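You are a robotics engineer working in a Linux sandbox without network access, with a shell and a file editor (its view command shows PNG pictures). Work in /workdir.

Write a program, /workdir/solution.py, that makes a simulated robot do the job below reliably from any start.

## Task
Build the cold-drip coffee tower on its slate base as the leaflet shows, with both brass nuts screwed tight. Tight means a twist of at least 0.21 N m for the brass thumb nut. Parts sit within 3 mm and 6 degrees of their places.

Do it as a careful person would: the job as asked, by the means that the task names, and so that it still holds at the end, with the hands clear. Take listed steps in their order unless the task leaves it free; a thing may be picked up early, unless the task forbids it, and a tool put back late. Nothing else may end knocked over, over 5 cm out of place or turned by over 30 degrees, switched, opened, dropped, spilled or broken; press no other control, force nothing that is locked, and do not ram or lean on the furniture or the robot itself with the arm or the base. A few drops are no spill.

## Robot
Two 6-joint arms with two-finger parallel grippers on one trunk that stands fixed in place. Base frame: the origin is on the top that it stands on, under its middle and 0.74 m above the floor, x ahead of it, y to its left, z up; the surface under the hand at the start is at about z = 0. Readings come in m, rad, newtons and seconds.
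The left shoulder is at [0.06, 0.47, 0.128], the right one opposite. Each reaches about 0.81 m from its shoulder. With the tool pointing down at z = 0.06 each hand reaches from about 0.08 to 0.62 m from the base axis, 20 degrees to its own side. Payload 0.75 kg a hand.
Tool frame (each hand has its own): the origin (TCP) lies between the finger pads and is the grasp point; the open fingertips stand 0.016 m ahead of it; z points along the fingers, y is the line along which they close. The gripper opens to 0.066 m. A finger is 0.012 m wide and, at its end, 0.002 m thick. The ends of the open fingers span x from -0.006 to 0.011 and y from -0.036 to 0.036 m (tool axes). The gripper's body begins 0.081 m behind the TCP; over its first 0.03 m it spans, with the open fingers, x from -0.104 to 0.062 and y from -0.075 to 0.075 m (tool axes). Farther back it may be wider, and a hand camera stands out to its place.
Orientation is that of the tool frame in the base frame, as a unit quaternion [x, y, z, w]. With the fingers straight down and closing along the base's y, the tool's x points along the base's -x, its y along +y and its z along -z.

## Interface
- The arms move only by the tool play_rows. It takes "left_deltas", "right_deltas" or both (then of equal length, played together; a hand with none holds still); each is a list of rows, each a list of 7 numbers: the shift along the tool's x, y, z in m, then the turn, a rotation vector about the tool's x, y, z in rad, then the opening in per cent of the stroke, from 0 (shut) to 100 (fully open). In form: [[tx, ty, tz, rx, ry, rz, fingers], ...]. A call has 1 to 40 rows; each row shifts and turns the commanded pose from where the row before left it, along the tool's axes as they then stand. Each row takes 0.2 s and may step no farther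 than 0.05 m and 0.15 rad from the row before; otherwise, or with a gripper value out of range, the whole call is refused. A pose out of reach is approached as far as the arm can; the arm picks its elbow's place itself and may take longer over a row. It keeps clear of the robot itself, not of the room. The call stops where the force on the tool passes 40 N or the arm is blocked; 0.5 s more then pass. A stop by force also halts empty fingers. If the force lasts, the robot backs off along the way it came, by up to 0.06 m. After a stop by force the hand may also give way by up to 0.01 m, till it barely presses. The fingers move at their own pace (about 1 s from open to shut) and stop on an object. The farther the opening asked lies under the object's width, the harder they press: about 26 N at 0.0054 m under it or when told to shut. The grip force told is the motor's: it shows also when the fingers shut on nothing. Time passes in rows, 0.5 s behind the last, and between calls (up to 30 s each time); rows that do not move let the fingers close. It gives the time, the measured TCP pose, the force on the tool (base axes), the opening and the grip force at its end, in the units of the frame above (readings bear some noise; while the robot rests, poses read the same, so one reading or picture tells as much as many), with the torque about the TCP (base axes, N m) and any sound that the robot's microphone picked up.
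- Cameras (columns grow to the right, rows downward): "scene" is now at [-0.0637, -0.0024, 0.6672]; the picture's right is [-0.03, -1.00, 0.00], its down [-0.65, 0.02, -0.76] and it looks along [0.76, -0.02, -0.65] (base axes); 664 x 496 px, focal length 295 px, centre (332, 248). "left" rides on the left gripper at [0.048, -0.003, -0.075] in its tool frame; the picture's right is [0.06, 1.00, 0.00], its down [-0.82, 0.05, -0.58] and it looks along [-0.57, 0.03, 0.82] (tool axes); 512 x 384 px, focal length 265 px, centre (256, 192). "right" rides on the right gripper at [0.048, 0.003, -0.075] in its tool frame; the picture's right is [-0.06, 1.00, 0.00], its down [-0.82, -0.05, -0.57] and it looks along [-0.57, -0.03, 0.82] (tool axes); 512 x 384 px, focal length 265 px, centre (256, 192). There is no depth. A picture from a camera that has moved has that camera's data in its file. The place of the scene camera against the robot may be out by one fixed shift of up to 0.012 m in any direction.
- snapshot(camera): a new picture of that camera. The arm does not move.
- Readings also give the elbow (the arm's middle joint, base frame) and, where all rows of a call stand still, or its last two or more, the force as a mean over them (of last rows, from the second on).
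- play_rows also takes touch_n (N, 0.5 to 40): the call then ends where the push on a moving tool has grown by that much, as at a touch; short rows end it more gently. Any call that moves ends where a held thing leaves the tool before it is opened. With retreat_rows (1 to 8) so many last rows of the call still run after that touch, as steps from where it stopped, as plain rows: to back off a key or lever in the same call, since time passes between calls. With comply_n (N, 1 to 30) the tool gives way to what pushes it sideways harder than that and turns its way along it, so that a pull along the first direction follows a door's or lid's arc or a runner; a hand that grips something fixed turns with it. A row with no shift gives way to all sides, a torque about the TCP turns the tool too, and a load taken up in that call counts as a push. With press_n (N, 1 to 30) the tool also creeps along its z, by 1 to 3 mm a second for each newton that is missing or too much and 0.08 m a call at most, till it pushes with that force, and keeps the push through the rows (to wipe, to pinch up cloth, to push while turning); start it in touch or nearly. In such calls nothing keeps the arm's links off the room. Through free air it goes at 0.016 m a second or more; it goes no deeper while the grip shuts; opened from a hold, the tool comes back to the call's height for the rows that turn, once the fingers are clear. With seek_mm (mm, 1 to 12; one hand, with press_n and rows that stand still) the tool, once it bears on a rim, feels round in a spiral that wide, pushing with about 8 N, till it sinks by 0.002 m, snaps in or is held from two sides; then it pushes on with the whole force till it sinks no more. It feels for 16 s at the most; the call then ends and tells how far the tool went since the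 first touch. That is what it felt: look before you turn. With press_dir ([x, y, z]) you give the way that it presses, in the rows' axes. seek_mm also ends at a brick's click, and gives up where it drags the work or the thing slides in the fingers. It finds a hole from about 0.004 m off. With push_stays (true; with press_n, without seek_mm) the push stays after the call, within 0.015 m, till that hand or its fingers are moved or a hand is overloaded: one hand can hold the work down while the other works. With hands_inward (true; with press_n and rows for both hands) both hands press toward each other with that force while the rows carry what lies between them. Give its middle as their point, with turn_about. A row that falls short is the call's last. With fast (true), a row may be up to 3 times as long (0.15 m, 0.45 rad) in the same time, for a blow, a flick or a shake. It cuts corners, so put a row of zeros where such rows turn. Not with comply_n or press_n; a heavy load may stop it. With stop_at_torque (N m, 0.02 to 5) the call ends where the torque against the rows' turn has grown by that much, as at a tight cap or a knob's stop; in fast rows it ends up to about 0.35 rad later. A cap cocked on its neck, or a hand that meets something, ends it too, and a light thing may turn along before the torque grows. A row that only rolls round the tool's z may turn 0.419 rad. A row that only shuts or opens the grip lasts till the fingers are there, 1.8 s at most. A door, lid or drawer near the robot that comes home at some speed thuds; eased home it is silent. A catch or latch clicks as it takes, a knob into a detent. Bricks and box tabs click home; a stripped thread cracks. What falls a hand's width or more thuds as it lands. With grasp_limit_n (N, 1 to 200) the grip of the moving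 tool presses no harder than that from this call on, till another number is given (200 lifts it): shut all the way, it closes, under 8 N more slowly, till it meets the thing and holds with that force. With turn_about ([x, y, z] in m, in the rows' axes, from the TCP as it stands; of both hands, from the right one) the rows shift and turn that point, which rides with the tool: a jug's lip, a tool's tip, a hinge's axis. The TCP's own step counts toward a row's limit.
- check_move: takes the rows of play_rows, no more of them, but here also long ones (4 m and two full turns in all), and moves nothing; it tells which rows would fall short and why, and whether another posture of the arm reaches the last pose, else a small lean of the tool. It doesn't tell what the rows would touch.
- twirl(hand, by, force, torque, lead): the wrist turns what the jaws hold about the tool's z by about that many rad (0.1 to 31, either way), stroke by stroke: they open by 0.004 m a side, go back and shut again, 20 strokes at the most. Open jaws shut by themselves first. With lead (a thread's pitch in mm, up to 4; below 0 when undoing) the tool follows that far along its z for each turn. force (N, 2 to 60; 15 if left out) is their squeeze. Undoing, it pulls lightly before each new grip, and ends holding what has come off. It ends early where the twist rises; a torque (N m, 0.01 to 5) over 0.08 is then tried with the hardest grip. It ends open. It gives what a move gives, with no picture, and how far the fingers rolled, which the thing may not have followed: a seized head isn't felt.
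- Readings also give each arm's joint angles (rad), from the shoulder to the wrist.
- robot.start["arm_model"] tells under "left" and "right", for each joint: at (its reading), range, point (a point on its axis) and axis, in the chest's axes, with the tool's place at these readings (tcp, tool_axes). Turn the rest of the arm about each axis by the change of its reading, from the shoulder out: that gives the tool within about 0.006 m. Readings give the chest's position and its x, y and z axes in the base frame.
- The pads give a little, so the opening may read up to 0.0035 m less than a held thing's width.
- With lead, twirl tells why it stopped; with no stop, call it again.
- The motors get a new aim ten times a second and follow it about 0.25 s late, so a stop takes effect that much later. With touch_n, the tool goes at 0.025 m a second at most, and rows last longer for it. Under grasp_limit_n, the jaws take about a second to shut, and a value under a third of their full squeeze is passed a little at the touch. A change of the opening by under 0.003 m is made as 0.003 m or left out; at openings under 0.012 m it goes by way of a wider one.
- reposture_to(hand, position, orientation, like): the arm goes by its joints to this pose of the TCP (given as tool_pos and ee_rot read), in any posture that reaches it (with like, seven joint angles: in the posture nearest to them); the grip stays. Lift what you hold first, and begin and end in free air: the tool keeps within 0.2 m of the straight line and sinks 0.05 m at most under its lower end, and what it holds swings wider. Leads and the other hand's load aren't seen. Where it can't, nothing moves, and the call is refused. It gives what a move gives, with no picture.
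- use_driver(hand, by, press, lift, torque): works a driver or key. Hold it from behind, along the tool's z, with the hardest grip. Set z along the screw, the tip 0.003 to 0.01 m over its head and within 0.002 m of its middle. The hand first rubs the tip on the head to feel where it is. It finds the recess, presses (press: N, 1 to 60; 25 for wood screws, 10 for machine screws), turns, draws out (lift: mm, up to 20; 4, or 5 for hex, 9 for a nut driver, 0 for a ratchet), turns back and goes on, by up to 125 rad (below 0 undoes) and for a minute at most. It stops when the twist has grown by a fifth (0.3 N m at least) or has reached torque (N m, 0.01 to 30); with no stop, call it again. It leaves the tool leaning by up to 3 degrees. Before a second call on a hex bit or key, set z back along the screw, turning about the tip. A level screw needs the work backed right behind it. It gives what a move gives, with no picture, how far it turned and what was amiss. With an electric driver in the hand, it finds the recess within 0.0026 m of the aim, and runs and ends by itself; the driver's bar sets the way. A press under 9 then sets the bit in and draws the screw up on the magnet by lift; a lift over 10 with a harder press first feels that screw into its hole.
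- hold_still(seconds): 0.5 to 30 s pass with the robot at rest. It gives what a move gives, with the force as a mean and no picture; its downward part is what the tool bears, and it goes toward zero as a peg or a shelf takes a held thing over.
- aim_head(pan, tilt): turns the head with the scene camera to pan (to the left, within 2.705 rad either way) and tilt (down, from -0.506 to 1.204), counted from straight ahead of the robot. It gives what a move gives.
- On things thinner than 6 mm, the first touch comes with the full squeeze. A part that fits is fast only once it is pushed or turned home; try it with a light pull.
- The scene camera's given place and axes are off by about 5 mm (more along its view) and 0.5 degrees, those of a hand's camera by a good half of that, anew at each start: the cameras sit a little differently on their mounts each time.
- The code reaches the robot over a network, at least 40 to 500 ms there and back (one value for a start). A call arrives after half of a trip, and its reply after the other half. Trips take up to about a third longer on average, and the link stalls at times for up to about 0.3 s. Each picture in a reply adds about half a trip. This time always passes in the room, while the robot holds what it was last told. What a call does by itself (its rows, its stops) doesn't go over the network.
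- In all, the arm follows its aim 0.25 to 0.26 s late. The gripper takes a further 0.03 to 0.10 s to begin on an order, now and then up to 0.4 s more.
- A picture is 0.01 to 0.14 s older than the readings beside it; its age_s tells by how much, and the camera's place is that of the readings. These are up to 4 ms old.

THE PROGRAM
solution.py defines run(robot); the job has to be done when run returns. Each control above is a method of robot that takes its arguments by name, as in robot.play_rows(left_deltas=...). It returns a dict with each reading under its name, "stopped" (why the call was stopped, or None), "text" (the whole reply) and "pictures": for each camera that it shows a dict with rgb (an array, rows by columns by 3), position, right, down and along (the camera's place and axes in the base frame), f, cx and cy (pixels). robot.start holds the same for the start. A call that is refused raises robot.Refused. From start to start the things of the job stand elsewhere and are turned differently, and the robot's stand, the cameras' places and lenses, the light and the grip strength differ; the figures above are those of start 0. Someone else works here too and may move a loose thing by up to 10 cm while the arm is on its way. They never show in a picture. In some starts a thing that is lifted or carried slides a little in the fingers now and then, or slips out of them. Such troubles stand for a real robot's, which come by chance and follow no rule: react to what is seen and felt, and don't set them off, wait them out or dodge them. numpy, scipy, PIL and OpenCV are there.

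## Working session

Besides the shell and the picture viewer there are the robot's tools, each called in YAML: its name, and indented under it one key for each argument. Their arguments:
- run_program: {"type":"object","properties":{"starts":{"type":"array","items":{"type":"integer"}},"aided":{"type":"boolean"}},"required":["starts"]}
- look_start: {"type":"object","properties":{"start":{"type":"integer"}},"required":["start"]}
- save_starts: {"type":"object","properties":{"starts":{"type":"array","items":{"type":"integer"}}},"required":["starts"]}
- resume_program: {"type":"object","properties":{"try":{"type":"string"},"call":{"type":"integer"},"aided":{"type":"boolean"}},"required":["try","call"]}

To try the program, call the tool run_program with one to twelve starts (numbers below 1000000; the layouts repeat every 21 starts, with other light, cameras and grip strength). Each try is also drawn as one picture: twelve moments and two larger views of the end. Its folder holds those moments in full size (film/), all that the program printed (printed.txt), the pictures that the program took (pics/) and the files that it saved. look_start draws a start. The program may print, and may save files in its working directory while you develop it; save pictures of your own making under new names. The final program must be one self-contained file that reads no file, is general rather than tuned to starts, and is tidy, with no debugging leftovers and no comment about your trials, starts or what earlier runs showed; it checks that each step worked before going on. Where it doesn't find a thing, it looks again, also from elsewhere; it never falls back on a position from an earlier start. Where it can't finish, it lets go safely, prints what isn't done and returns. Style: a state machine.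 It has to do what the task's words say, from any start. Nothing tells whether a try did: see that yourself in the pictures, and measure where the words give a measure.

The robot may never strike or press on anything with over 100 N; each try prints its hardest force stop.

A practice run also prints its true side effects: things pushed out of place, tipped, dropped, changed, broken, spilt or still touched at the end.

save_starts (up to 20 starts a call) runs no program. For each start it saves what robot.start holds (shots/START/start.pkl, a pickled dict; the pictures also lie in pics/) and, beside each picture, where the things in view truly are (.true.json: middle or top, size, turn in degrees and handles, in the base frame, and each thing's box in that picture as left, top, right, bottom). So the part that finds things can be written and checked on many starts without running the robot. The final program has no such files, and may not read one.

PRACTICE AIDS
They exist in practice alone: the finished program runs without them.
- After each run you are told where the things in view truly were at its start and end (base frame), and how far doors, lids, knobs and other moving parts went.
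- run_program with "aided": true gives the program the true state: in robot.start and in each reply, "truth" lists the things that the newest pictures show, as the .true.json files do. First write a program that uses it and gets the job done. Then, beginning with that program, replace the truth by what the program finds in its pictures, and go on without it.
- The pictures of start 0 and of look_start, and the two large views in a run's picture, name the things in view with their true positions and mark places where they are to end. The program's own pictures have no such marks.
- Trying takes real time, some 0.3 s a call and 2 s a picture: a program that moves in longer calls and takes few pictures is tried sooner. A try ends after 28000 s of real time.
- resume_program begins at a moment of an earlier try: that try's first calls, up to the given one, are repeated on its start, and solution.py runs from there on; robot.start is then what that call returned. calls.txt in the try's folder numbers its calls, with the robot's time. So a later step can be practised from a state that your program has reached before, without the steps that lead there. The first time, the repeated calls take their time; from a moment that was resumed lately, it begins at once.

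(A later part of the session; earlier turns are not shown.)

```bash
cd /workdir && cat > lg.sh <<'E'
#!/bin/bash
# lg.sh RUN START FROM TO [exclude-regex] [width]
awk -v a=$3 -v b=$4 '$1>=a && $1<=b' runs/$(printf %03d $1)_start$2/log.txt | grep -Ev "${5:-xxxx}" | sed 's/  */ /g' | cut -c1-${6:-170}
E
chmod +x lg.sh; ./lg.sh 31 33 130 275 "nudge|len [0-9]*$" | awk '!(/grasp/ && $3==p){print} /grasp/{p=$3}' | head -90
```

```text
 131 fit 38 sup 0.89 len 647 | 0.89 post tilt 0.3 err [0.6 0.2 0. ] ttilt 0 grasp [-0.9 -0. 0. -0.1 -0. 0.2]
 131 fit 38 sup 0.77 len 1164 | 0.85 base tilt 0.0 err [0.3 0.3 0.2] ttilt 0
 134 LOWER miss [-0.8 -1.3 -1.2 0.2 0.3 0.1] z 28.8 F [ 1.1 -0.5 2.4] lead [ 2.8 6.5 17.6 2.9 -10.1 -4.8]
 135 LOWER miss [ 0.4 -0.6 0.1 0.7 0.4 0.3] z 22.4 F [1.9 0.9 1.2] lead [-0.9 11.2 9.7 6.2 -0.7 -5. ]
 136 LOWER miss [ 0.4 -0.8 -0.5 0.6 0.8 0.6] z 18.0 F [1.7 0.1 2.1] lead [-0.3 11.8 7.8 0.7 -3.1 1.2]
 137 LOWER miss [-0.1 -0.5 -1. 0.6 1.2 0.9] z 13.6 F [-0.1 -0.8 3.3] lead [ 0.8 12.9 7.7 0.6 -3.8 3.8]
 138 LOWER miss [-0.3 -0.4 -1.2 0.6 1.2 1.7] z 8.7 F [ 1.8 -0.1 3.8] lead [ 1. 13.8 6.3 -3.3 0.6 -1.9]
 139 LOWER miss [-0.7 -1.5 -5.7 0.2 1.1 2.2] z 8.2 F [ 1.4 -1.3 8. ] lead [ 3.7 16.5 12.4 -4.9 -7.1 -14.1]
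 141 grip 34.0 -> 34.0 force 0.1
 143 TRUTH MOVED cherry post ([0.462, -0.027, 0.144], 0) -> [0.46, -0.027, 0.119] 0
 143 fit 39 sup 0.82 len 1840 | 0.92 base tilt 0.0 err [0.4 0.4 0.2] ttilt 0
 143 fit 39 sup 0.89 len 490 | 0.89 post tilt 0.2 err [0.2 0.9 0.4] ttilt 0
 143 ===== PLAN post pic 39 t 478 cpu 180
 143 ACCEPT post tilt 0.2 err [0.2 0.9 0.4] ttilt 0 miss [-0.2 0.5 0.2] true miss [-0.3 -0. -0.2]
 143 PRINT The post is in place.
 143 ===== PLAN carafe pic 39 t 478 cpu 180
 143 ===== TAKE carafe pic 39 t 478 cpu 185
 143 WAY carafe tilt 1.0 err [-0.4 -1. -0.5] ttilt 0 left 4.5 0.6 b 59 l 42 r1 q3 1.82 q4 0.73 q5 1.30 Seat
 147 fit 40 sup 0.74 len 1719 | 0.89 base tilt 0.0 err [0.4 0.2 0.2] ttilt 0
 147 audit 40 funnel 0.68 carafe 0.60
 147 fit 40 sup 0.66 len 642 | 0.66 carafe tilt 0.4 err [ 0.3 -0.6 -1.8] ttilt 0
 149 fit 41 sup 0.61 len 780 | 0.61 carafe tilt 0.4 err [ 0.3 -0.6 -1.7] ttilt 0
 152 grip 0.0 -> 43.8 force 27.8
 154 fit 42 sup 0.63 len 815 | 0.63 carafe tilt 2.0 err [-0.4 -0.4 -1.5] ttilt 0 grasp [-0.5 0. 1.7 -0.4 -2. -0.3]
 154 fit 42 sup 0.72 len 1452 | 0.70 base tilt 0.0 err [0.5 0.1 0.2] ttilt 0
 154 ===== PUT carafe pic 42 t 513 cpu 185
 154 PUTTING 1.7 b 2 l 44 r1 q3 1.33 q4 0.87 q5 0.93
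 156 fit 43 sup 0.49 len 843 | 0.49 carafe tilt 2.9 err [ 0.3 -0.2 4.7] ttilt 2 grasp [-0.7 0.4 0.9 1.2 -0.6 0.5]
 156 fit 43 sup 0.77 len 2089 | 0.88 base tilt 0.0 err [0.4 0. 0.2] ttilt 0
 156 audit 43
 158 fit 44 sup 0.66 len 778 | 0.66 carafe tilt 0.8 err [-0.8 -0.3 -2.5] ttilt 2 grasp [ 0.1 -0. 0.1 0.1 -0.6 0.1]
 158 fit 44 sup 0.75 len 1580 | 0.88 base tilt 0.0 err [0.4 0. 0.2] ttilt 0
 159 LOWER miss [ 0.3 1.2 -0.2 0.3 -0.5 0. ] z 26.8 F [ 1.3 -2.5 1.6] lead [ 1.6 11.7 5.6 1.2 0.9 4.7]
 160 LOWER miss [ 1.1 0.1 0.1 0.2 -0.6 0.4] z 21.5 F [ 0.7 -2.9 0.2] lead [ 1.6 12.3 6.4 7.2 -2.1 -7. ]
 161 LOWER miss [ 0.1 0.8 -2.6 0.6 -0.2 0.7] z 19.3 F [-0.2 -1.5 2.5] lead [ 3.2 14.1 9.7 1.3 -5. -5.8]
 162 LOWER miss [-2.1 1.1 -6.2 0.3 0.7 1.4] z 17.9 F [ 0.8 -4.1 7. ] lead [ 6. 14.1 16. -13.4 -11.2 -11.9]
 163 LOWER miss [-3.3 1.4 -9.9 0.8 1.1 2.1] z 17.8 F [-0.1 -4.5 10.3] lead [ 4.3 23.9 8.6 -20.9 -1.1 -14.8]
 165 grip 58.5 -> 58.7 force 0.1
 167 TRUTH MOVED amber glass carafe ([0.459, 0.038, 0.066], 2) -> [0.459, 0.038, 0.052] 0
 167 fit 45 sup 0.77 len 2513 | 0.87 base tilt 0.0 err [ 0.3 -0. 0.2] ttilt 0
 167 fit 45 sup 0.69 len 471 | 0.69 carafe tilt 0.9 err [-0.5 -0. -0.7] ttilt 0
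 167 ===== PLAN carafe pic 45 t 544 cpu 187
 167 ACCEPT carafe tilt 0.9 err [-0.5 -0. -0.7] ttilt 0 miss [ 0.2 0. -0.9] true miss [ 1. 0. -0.2]
 167 PRINT The carafe is in place.
 167 ===== PLAN funnel pic 45 t 544 cpu 187
 167 ===== TAKE funnel pic 45 t 544 cpu 189
 167 WAY funnel tilt 1.6 err [ 0.2 -0.2 0.5] ttilt 0 left 5.3 1.0 b 15 l 43 r1 q3 1.82 q4 1.08 q5 0.68 Seat
 169 fit 46 sup 0.76 len 1642 | 0.86 base tilt 0.0 err [ 0.3 -0.2 0.2] ttilt 0
 169 audit 46 funnel 0.65
 169 fit 46 sup 0.74 len 520 | 0.74 funnel tilt 0.9 err [ 0.5 -0.2 -0.1] ttilt 0
 171 fit 47 sup 0.62 len 638 | 0.62 funnel tilt 1.0 err [ 0.6 -0.2 -0.2] ttilt 0
 176 grip 0.0 -> 49.3 force 27.2
 178 fit 48 sup 0.56 len 641 | 0.56 funnel tilt 0.7 err [ 0.1 -0.4 -0.2] ttilt 0 grasp [-0.1 -0. -0.1 0. -0.2 0. ]
 178 fit 48 sup 0.76 len 1232 | 0.57 base tilt 0.0 err [ 0.3 -0.3 0.2] ttilt 0
 178 ===== PUT funnel pic 48 t 571 cpu 190
 178 ===== SET_DOWN funnel pic 48 t 571 cpu 190
 178 PUTTING 0.2 b 76 l 13 r1 q3 1.66 q4 0.26 q5 1.11
 179 ! play_rows ['stopped in row 8 (left hand): the held thing left the tool; the commanded pose is now the measured one']
 179 PRINT SET_DOWN: the funnel has slipped out of the hand
 179 ===== RECOVER funnel pic 48 t 574 cpu 190
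 180 grip 0.0 -> 0.0 force 21.9
 180 LOSE funnel tilt 10.0 err [-57.6 11.8 19.6] ttilt 0
 182 grip 44.0 -> 44.0 force 0.0
 182 ===== SEARCH funnel pic 48 t 578 cpu 190
 184 TRUTH MOVED china funnel ([0.516, 0.233, 0.073], 0) -> [0.468, 0.225, 0.023] 32
 184 fit 49 sup 0.73 len 2889 | 0.85 base tilt 0.0 err [ 0.4 -0.3 0.2] ttilt 0
 186 fit 50 sup 0.70 len 2701 | 0.86 base tilt 0.0 err [ 0.4 -0.3 0.2] ttilt 0
 190 fit 51 sup 0.72 len 3271 | 0.93 base tilt 0.0 err [ 0.4 -0.2 0.2] ttilt 0
 190 near 0.13 funnel tilt 33.3 err [-13.9 7.7 41.6] ttilt 32
 194 fit 52 sup 0.75 len 3685 | 0.83 base tilt 0.0 err [ 0.4 -0.2 0.2] ttilt 0
 196 fit 53 sup 0.68 len 2357 | 0.88 base tilt 0.0 err [ 0.4 -0.2 0.2] ttilt 0
 199 fit 54 sup 0.70 len 2918 | 0.84 base tilt 0.0 err [ 0.5 -0.2 0.2] ttilt 0
 200 found 0.61 funnel tilt 30.7 err [ 0.3 -0.7 0.4] ttilt 32 7
 202 fit 56 sup 0.71 len 2826 | 0.88 base tilt 0.0 err [ 0.5 -0.2 0.2] ttilt 0
 204 fit 57 sup 0.70 len 3015 | 0.88 base tilt 0.0 err [ 0.5 -0.1 0.2] ttilt 0
 204 examined 0.58 funnel tilt 30.5 err [ 0.1 -0.6 0. ] ttilt 32
 204 ===== PLAN funnel pic 57 t 668 cpu 205
 204 ===== TAKE funnel pic 57 t 668 cpu 207
 204 WAY funnel tilt 30.5 err [ 0.1 -0.6 0. ] ttilt 32 left 6.4 2.0 b-157 l 26 r1 q3 1.17 q4 -0.31 q5 1.51 Seat
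 206 fit 58 sup 0.73 len 1808 | 0.81 base tilt 0.0 err [ 0.5 -0.1 0.2] ttilt 0
 206 audit 58 funnel 0.64
 206 fit 58 sup 0.75 len 514 | 0.75 funnel tilt 30.9 err [ 0.4 -0.1 -0.9] ttilt 32
 208 fit 59 sup 0.70 len 653 | 0.70 funnel tilt 30.9 err [ 0.3 -0.1 -1. ] ttilt 32
 214 grip 0.0 -> 50.5 force 27.7
 216 fit 60 sup 0.61 len 718 | 0.61 funnel tilt 30.5 err [-0.5 1. -0.8] ttilt 32 grasp [-0.3 0.1 0.9 -0.1 0.5 -0. ]
 216 fit 60 sup 0.75 len 1507 | 0.86 base tilt 0.0 err [ 0.5 -0.2 0.2] ttilt 0
 216 ===== PUT funnel pic 60 t 698 cpu 208
 216 PUTTING 2.7 b 0 l 49 r1 q3 1.38 q4 0.99 q5 0.92
 219 fit 61 sup 0.52 len 700 | 0.52 funnel tilt 0.7 err [ 0.2 0.1 -1.1] ttilt 1 grasp [-0.4 0.1 0.2 -0.4 0.5 -0.2]
 219 fit 61 sup 0.74 len 2410 | 0.88 base tilt 0.0 err [ 0.5 -0.2 0.2] ttilt 0
```

```bash
cd /workdir && ls && wc -l src/*
```

```text
__pycache__
aid.py
am.py
b1.pkl
b1.py
b1c.pkl
b2.pkl
b2.py
build.py
bundle.py
camerr.pkl
camerr.py
col.pkl
col.py
ctl.py
d.py
dev.py
drag1.py
drag2.py
dry.py
e.py
e1_.py
ed.py
f1.py
f2.py
f3.py
f3.sh
f4.py
f5.py
fingercal.py
full.py
h1.py
harness.py
kin.py
legs.py
lg.sh
main1.py
mock.py
mounts.pkl
nut1.py
nut2.py
nut3.py
nut4.py
nuty.py
ov.py
p1.py
p2.py
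pics
plot.py
prof.py
rec.py
replay.py
rp.py
runs
s1.py
shapes.py
sheet.py
shots
simc.py
sol.py
solution.py
src
start0
sv.py
t.py
t1.py
t2.py
t2_.py
t3.py
t4.py
t5.py
t6.py
t7.py
t8.py
tab.py
tm.py
top.py
v
vis.py
vt.py
w1.py
worlds
zoom.py
   115 src/10_frames.py
    59 src/15_kinematics.py
   184 src/20_solids.py
    70 src/25_things.py
   124 src/27_kinds.py
   165 src/30_fitting.py
   201 src/35_scene.py
   206 src/38_finding.py
   189 src/40_arm.py
   281 src/45_planning.py
    93 src/47_siting.py
   226 src/50_bench.py
   247 src/60_skills.py
   180 src/70_machine.py
  2340 total
```

```bash
cd /workdir && cat src/70_machine.py
```

```text
# ---------------------------------------------------------------- the state machine

State = enum.Enum("State", "DECIDE SURVEY SEARCH SITE HAUL PLAN TAKE PUT SET_DOWN SCREW ACCEPT RECOVER FINISH END")


class Job:
    """Each state is a method that returns the next state. A setback leads to RECOVER, too many of them to the finish."""
    PATIENCE = 14

    def __init__(self, robot):
        self.robot, self.shop = robot, Workshop(robot)
        self.siting = self.leg = self.way = None
        self.sited = False
        self.tries, self.shunned, self.flaws = 0, [], []

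    def run(self):
        state = State.DECIDE
        while state is not State.END and self.tries < 2 * self.PATIENCE:
            try:
                state = getattr(self, state.name.lower())()
            except (Setback, self.robot.Refused) as setback:
                print(f"{state.name}: {setback}")
                self.tries += 1
                state = State.RECOVER
        undone = [f"the {step.kind.name} is not in place" for step in STEPS[len(self.shop.built):]] + self.flaws
        print("Not done: " + "; ".join(undone) if undone else "The tower is built.")

    @property
    def seat(self):
        return Seat(self.shop.base, STEPS[len(self.shop.built)], self.shop.built)

    @property
    def carrier(self):
        return next((arm for arm in self.shop.arms if arm.load), None)

    def planner(self, part):
        return Planner(self.shop.arms, part, self.shop.things, self.shunned)

    def decide(self):
        if self.tries > self.PATIENCE or len(self.shop.built) == len(STEPS):
            return State.SET_DOWN if self.carrier else State.FINISH
        if not self.shop.base:
            return State.SURVEY
        if self.shop.lost:
            return State.SEARCH
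        if self.carrier:
            return State.PUT
        return State.PLAN if self.sited else State.SITE

    def survey(self):
        views = self.shop.survey()
        self.shop.spot(views, False)
        self.shop.spot(views, True)
        for kind in self.shop.missing():
            self.shop.hunt(kind)
        return State.DECIDE

    def search(self):
        if self.shop.base in self.shop.lost:
            self.shop.recover_base()
            self.sited = bool(self.shop.built)
        else:
            part, self.siting = self.shop.lost[0], None
            self.shop.recover_part(part)
            self.shop.hunt(part.kind)
        return State.DECIDE

    def site(self):
        """Weighs whether to haul the base to a better site. Its +x end is taken to be the one ahead or to the left."""
        shop, base = self.shop, self.shop.base
        base.local = frame(base.pose[:3, 3], rot_z(45 * DEG + wrap(base.yaw - 45 * DEG, np.pi)))
        self.siting = self.siting or Siting(shop.arms, shop.besides(base))
        self.leg = self.tries < self.PATIENCE / 2 and self.siting.next_leg(base.pose, 0.5 + 0.3 * self.tries)
        if self.leg:
            return State.HAUL
        self.sited, self.siting, self.tries = True, None, 0
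        return State.DECIDE

    def haul(self):
        self.tries += 1
        self.shop.drag(*self.leg)
        return State.DECIDE

    def plan(self):
        """Checks whether the next part is in its seat, and if not, how to bring it there."""
        seat = self.seat
        parts = self.shop.loose(seat.kind)
        for part in parts:
            if seat.has(part, (0, seat.thread)):
                self.way = Way(part=part, place=seat)
                return State.SCREW if seat.thread else State.ACCEPT
        if not parts:
            self.shop.hunt(seat.kind)
            self.tries += self.PATIENCE // 2
            return State.DECIDE
        ways = [self.planner(part).transfer(part, seat) for part in parts]
        if min(way.cost for way in ways) > 8:
            ways += [self.planner(part).relay(seat) for part in parts]
        ways = [way for way in ways if way.taking] or self.clearing_ways(parts[0])
        if not ways:
            raise Setback(f"there is no way to bring the {seat.kind.name}")
        self.way = min(ways, key=lambda way: way.cost)
        self.tries += 1
        return State.TAKE

    def clearing_ways(self, part):
        """A way to move the nearest neighbour that can be moved away from a part, if there is one."""
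        shop = self.shop
        near = [thing for thing in shop.besides(part, *shop.built)
                if thing.kind.sink and norm(thing.centre - part.centre) < 0.12]
        for thing in sorted(near, key=lambda thing: clearance(thing, [part])):
            step = next(step for step in reversed(STEPS) if step.kind is thing.kind)
            way = self.planner(thing).relay(Place(thing.kind, shop.base.pose @ step.local, thing.kind.sink), 0.12)
            if way.taking:
                return [way]
        return []

    def take(self):
        self.shunned.append(self.way.taking.pose)
        self.shop.take(self.way.part, self.way.taking)
        self.shunned.pop()
        self.way.puts = 0
        return State.PUT

    def put(self):
        arm, place = self.carrier, self.way.place
        hold = self.shop.hold_of(arm, self.way.taking.hold.slack)
        putting = cheapest(self.planner(arm.load).puttings(arm, hold, place), extra=lambda visit: visit.swinging(arm.angles))
        self.way.puts += 1
        if not putting or self.way.puts > 3:
            return State.SET_DOWN
        self.shunned.append(putting.pose)
        part = self.shop.put(place, putting)
        self.shunned.pop()
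        if isinstance(place, Seat) and part in self.shop.things and not place.has(part):
            self.shop.lose(part)
        return State.DECIDE

    def set_down(self):
        """Puts the load down on the table."""
        arm = self.carrier
        planner, hold = self.planner(arm.load), self.shop.hold_of(arm, Hold.slack)
        options = [(rest, cost, cheapest(planner.puttings(arm, hold, rest))) for cost, rest in planner.rests()]
        options = [(-cost - putting.cost, (rest, putting)) for rest, cost, putting in options if putting]
        if not options:
            raise Setback(f"there is no room to set the {arm.load.kind.name} down")
        _, (rest, putting) = best(options)[0]
        self.shunned.append(putting.pose)
        self.shop.put(rest, putting)
        return State.DECIDE

    def screw(self):
        nut, seat = self.way.part, self.way.place
        tight = Spanner(self.shop, nut, seat).screw_home()
        if not seat.has(nut, (seat.thread, seat.thread)):
            raise Setback("the nut is stuck short of the shelf")
        if not tight:
            self.flaws.append(f"the jaws slipped on a nut before it bore {TIGHT} N m")
        return State.ACCEPT

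    def accept(self):
        self.shop.built.append(self.way.part)
        self.shop.steady()
        self.tries, self.shunned = 0, []
        print(f"The {self.way.part.kind.name} is in place.")
        return State.DECIDE

    def recover(self):
        for arm in self.shop.arms:
            self.shop.make_safe(arm)
        return State.DECIDE

    def finish(self):
        for arm in self.shop.arms:
            self.shop.park(arm)
        return State.END


def run(robot):
    Job(robot).run()
```

```bash
cd /workdir && cat src/60_skills.py
```

```text
# ---------------------------------------------------------------- handling things

class Workshop(Bench):
    """Takes, puts and drags."""

    def approach(self, thing, visit):
        """Brings the open jaws round a thing, looking twice on the way."""
        arm, local = visit.arm, inverse(thing.pose) @ visit.pose
        self.travel(arm, backed(visit.pose))
        view = arm.view()
        self.scene.loosen(thing, thing.kind.doubt(1.5))
        self.register(arm, view, thing)
        self.audit(view, thing.centre)
        self.fit(arm, view, [thing], slide=12, reaches=(8, 4, 2))
        arm.glide(backed(thing.pose @ local, 30 * MM))
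        self.fit(arm, arm.view(), [thing])
        arm.opening = visit.hold.opening
        for back, within in ((14 * MM, 1.5 * MM), (0, 0.8 * MM)):
            arm.glide(backed(thing.pose @ local, back), 5 * MM)
            arm.settle(backed(thing.pose @ local, back), within=within)

    @staticmethod
    def shut(arm, thing, hold):
        arm.grip(0)
        if not -5 * MM < arm.width - hold.width < 2 * MM:
            raise Setback(f"the jaws missed the {thing.kind.name}")

    def take(self, part, taking):
        arm = taking.arm
        self.approach(part, taking)
        self.shut(arm, part, taking.hold)
        held = inverse(arm.pose) @ part.pose
        held[1, 3] -= carry(held, (inverse(held) @ frame(PAD))[:3, 3] * part.kind.spine)[1]
        arm.load = part
        self.lay_in_hand(arm, arm.pose @ held)
        arm.glide(shifted(arm.pose, UP * LIFT), 6 * MM)
        self.check_load(arm)

    def lay_in_hand(self, arm, pose):
        """Takes the load to lie at about this pose, give or take what the pads allow."""
        self.scene.put(arm.grasp, arm.tool, arm.pose @ frame(PAD), spread((1.2, 0.5, 1.2), (1.5, 3.5, 1)))
        self.scene.put(arm.load, arm.grasp, pose, spread(0, 0))

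    def check_load(self, arm):
        """Looks whether the load lies as it was taken or has slipped, and where the hand is. Returns the view."""
        view, part = arm.view(), arm.load
        before, outcomes = self.scene.memory(), []
        for handicap, passes, pose in ((0, 1, arm.pose @ frame(PAD) @ part.local), (0.04, 2, self.slipped(arm, view))):
            self.scene.recall(before)
            for _ in range(passes):
                self.lay_in_hand(arm, pose)
                trace = self.fit(arm, view, [part], reaches=(12, 7, 4, 2))[part]
                pose = part.pose
            outcomes.append((support([trace]) - handicap, self.scene.memory()))
        self.scene.recall(best(outcomes)[0][1])
        self.register(arm, view)
        return view

    def slipped(self, arm, view):
        """The load's pose after the slide and the pivot between the pads that lay it best on the view's edges."""
        part, slides = arm.load, np.arange(-16, 17, 2) * MM
        poses = [arm.pose @ frame(PAD, rot_y(pivot * DEG)) @ frame(-PAD) @ inverse(arm.pose) @ part.pose
                 for pivot in range(-64, 65, 4)]
        search = Search([self.frozen(view)], self.besides(part))
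        return best(search.tries(part.kind, poses, lattice(slides, [0], slides) @ arm.pose[:3, :3].T))[0][1].pose

    @staticmethod
    def hold_of(arm, slack):
        return Hold(inverse(arm.load.pose) @ arm.pose, arm.width + 1 * MM, slack=slack)

    @staticmethod
    def seating(arm, place, near):
        """The tool pose, close to a given one, that has the load at its place."""
        held, pose = inverse(arm.pose) @ arm.load.pose, place.pose
        axes = (inverse(pose) @ near @ held)[:3, :3]
        spin = np.arctan2(axes[1, 0] - axes[0, 1], axes[0, 0] + axes[1, 1])
        if not place.kind.round:
            spin -= wrap(spin, 2 * np.pi / place.kind.folds)
        return pose @ frame(axes=rot_z(spin)) @ inverse(held)

    def put(self, place, putting):
        """Brings the load over a place, lets it down there, feeling round if it sticks, and leaves it."""
        arm, height = putting.arm, place.sink + 4 * MM
        hover = UP * (place.sink + HOVER)
        self.travel(arm, backed(shifted(putting.pose, hover)))
        self.audit(self.check_load(arm), place.centre)
        if norm(step_between(putting.pose, self.seating(arm, place, putting.pose)) / spread(8, 9)) > 1:
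            raise Setback(f"the {place.kind.name} has shifted in the hand")
        arm.glide(shifted(self.seating(arm, place, putting.pose), hover))
        for attempt in range(8):
            self.check_load(arm)
            aside = compass(2.4 * attempt) * 0.6 * MM * np.sqrt(max(0, attempt - 1))
            goal = shifted(self.seating(arm, place, putting.pose), aside)
            left = self.lower(arm, goal, height, place.sink)
            self.jostle()
            if left < min(place.sink / 2, 5 * MM):
                return self.leave(arm, place, putting.hold)
            height = min(left + 5 * MM, place.sink + 4 * MM)
            arm.glide(shifted(goal, UP * height), 3 * MM)
        arm.glide(shifted(goal, hover), 4 * MM)
        raise Setback(f"the {place.kind.name} does not go down")

    @staticmethod
    def lower(arm, goal, height, sink):
        """Lets the load down from a height over a tool pose till it rests, and returns the height that is left."""
        tip = carry(inverse(arm.pose) @ arm.load.pose, UP * arm.load.solid.corners[:, 2].min())
        arm.settle(shifted(goal, UP * height), tip, 0.9 * MM)
        left = wanted = -arm.miss(goal, tip)[2]
        stalls = 0
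        while stalls < 1 + (left > 1.5 * MM) and left > -3 * MM:
            wanted = min(wanted, left + 2 * MM) - (10 if 12 * MM < left < sink - 28 * MM else 5) * MM
            wanted = max(wanted, left - 10 * MM)
            arm.nudge(shifted(goal, UP * wanted), tip, free=False)
            before, left = left, -arm.miss(goal, tip)[2]
            stalls = 2 if arm.press > 13 else (stalls + 1) * (before - left < 1 * MM)
            if before - left > 3 * MM:
                arm.learn()
        return left

    def jostle(self):
        """Allows for the tower having been nudged."""
        self.scene.loosen(self.base, self.base.kind.doubt(1))

    def leave(self, arm, place, hold):
        """Lets go of the load, backs off and looks how it has come to rest."""
        part, arm.load = arm.load, None
        self.scene.put(part, place.parent, place.pose, part.kind.doubt(2))
        self.release(arm, hold.opening)
        view = arm.view()
        self.register(arm, view, part)
        if self.fit(arm, view, [part])[part].support < 0.45:
            self.lose(part)
        return part

    def release(self, arm, opening):
        arm.grip(opening)
        self.withdraw(arm, -arm.pose[:3, 2])

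    @staticmethod
    def withdraw(arm, direction):
        """Goes straight out of close quarters, as far as the arm reaches."""
        for distance in np.linspace(LOOK_BACK, 10 * MM, 7):
            path = arm.straight(arm.pose, shifted(arm.pose, direction * distance), 6 * MM)
            if path:
                return arm.follow(path)

    def drag(self, visit, course):
        """Sets the shut fingertips into a socket and draws the base along by it. It is then to be found anew."""
        arm, start = visit.arm, self.base.pose
        self.approach(self.base, visit)
        course = carry(self.base.pose @ inverse(start), course)
        self.lose(self.base)
        arm.nudge(shifted(arm.pose, -UP * 8 * MM), TIP, free=False)
        for _ in range(2):
            arm.shove(UP * 0, 10)
        for _ in range(len(course) // 2 + 12):
            ahead = course - carry(arm.pose, TIP)
            distances = np.linalg.norm(ahead[:, :2], axis=1)
            if distances[-1] < 4 * MM or ahead[0, 2] > 11 * MM or abs(arm.aim[0] - arm.angles[0]) > 0.22:
                break
            way = unit(ahead[min(distances.argmin() + 3, len(course) - 1)] * (1, 1, 0))
            arm.shove(way * min(distances[-1] + 2 * MM, 15 * MM), 10)
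        arm.relax()
        self.withdraw(arm, UP)

    def make_safe(self, arm):
        """After a setback: finds out whether a load is still there, and takes the hand out of close quarters."""
        part, arm.load = arm.load, None
        arm.grip(0 if part or arm.width < EMPTY else max(arm.opening, arm.width + 10 * MM))
        if part and arm.width < EMPTY:
            self.lose(part)
        else:
            arm.load = part
        if self.room(arm).gaps(arm.angles).min() < 10 * MM:
            self.withdraw(arm, UP if arm.load else -arm.pose[:3, 2])


class Spanner:
    """A hand that turns a nut on its post stroke by stroke, leaning round it."""

    def __init__(self, shop, nut, seat):
        self.shop, self.nut, self.seat = shop, nut, seat
        self.span, self.visit = best_stroke(shop.arms, seat.pose[:3, 3] - UP * seat.thread / 2, shop.besides(nut))
        if self.span < 17 * DEG:
            raise Setback("there is no room to turn the nut")
        self.arm, self.strokes = self.visit.arm, 0
        self.offset = frame(UP * seat.thread / 2 - seat.centre) @ self.visit.pose

    def pose_at(self, angle):
        return frame(self.nut.centre, rot_z(-angle)) @ self.offset

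    def follow_thread(self, angle):
        """Takes the nut to sit on its post, as much lower as that turn brings it."""
        depth = np.clip((self.seat.centre - self.nut.centre)[2] + NUT_PITCH * angle / (2 * np.pi), -MM, self.seat.thread)
        self.shop.scene.put(self.nut, self.shop.base, shifted(self.seat.pose, -UP * depth), spread((0.2, 0.2, 0.5), 0))

    def look(self):
        view = self.arm.view()
        self.shop.jostle()
        self.shop.register(self.arm, view)
        self.shop.fit(self.arm, view, [self.nut])

    def swing(self, angle, step, drop=0.0, **options):
        """Swings the hand round the nut to an angle, and tells whether it got there."""
        now = self.span / 2 + wrap(heading(self.offset[:, 1]) - heading(self.arm.pose[:, 1]) - self.span / 2)
        angles = np.linspace(now, angle, int(abs(angle - now) / step) + 2)[1:]
        return self.arm.trace([shifted(self.pose_at(a), -UP * drop) for a in angles], **options)

    def take_hold(self, angle):
        self.arm.grip(self.visit.hold.opening)
        self.swing(angle, 8 * DEG)
        self.arm.learn()
        if self.strokes % 4 == 0:
            self.look()
        self.strokes += 1
        self.arm.settle(self.pose_at(angle), PAD, 1.1 * MM)
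        self.shop.shut(self.arm, self.nut, self.visit.hold)

    def run_down(self):
        """One long stroke, which ends where the nut resists. Tells whether it ran free."""
        self.take_hold(0)
        free = self.swing(self.span, 6 * DEG, 2 * MM, stop_at_torque=0.06)
        self.follow_thread(self.span * free)
        return free

    def tighten(self):
        """One short, slow stroke, till the jaws slip round the nut. Tells whether the nut bore the full twist."""
        self.take_hold(self.span - 16 * DEG)
        bore = not self.swing(self.span, 1 * DEG, stop_at_torque=TIGHT + 0.02)
        if bore:
            self.swing(self.span, 1 * DEG, stop_at_torque=0.35)
        return bore

    def screw_home(self):
        """Runs the nut down, tightens it and tells whether it is tight."""
        self.shop.approach(self.nut, self.visit)
        self.follow_thread(0)
        borne = []
        while len(borne) < (9 if sum(borne) > 2 else 15):
            if self.strokes * self.span > 2 * np.pi * 1.7 * self.seat.thread / NUT_PITCH and not borne:
                raise Setback("the nut turns without getting tight")
            borne = [] if self.run_down() else borne + [self.tighten() for _ in range(3)]
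        self.shop.release(self.arm, self.visit.hold.opening)
        self.look()
        return sum(borne) > 1
```

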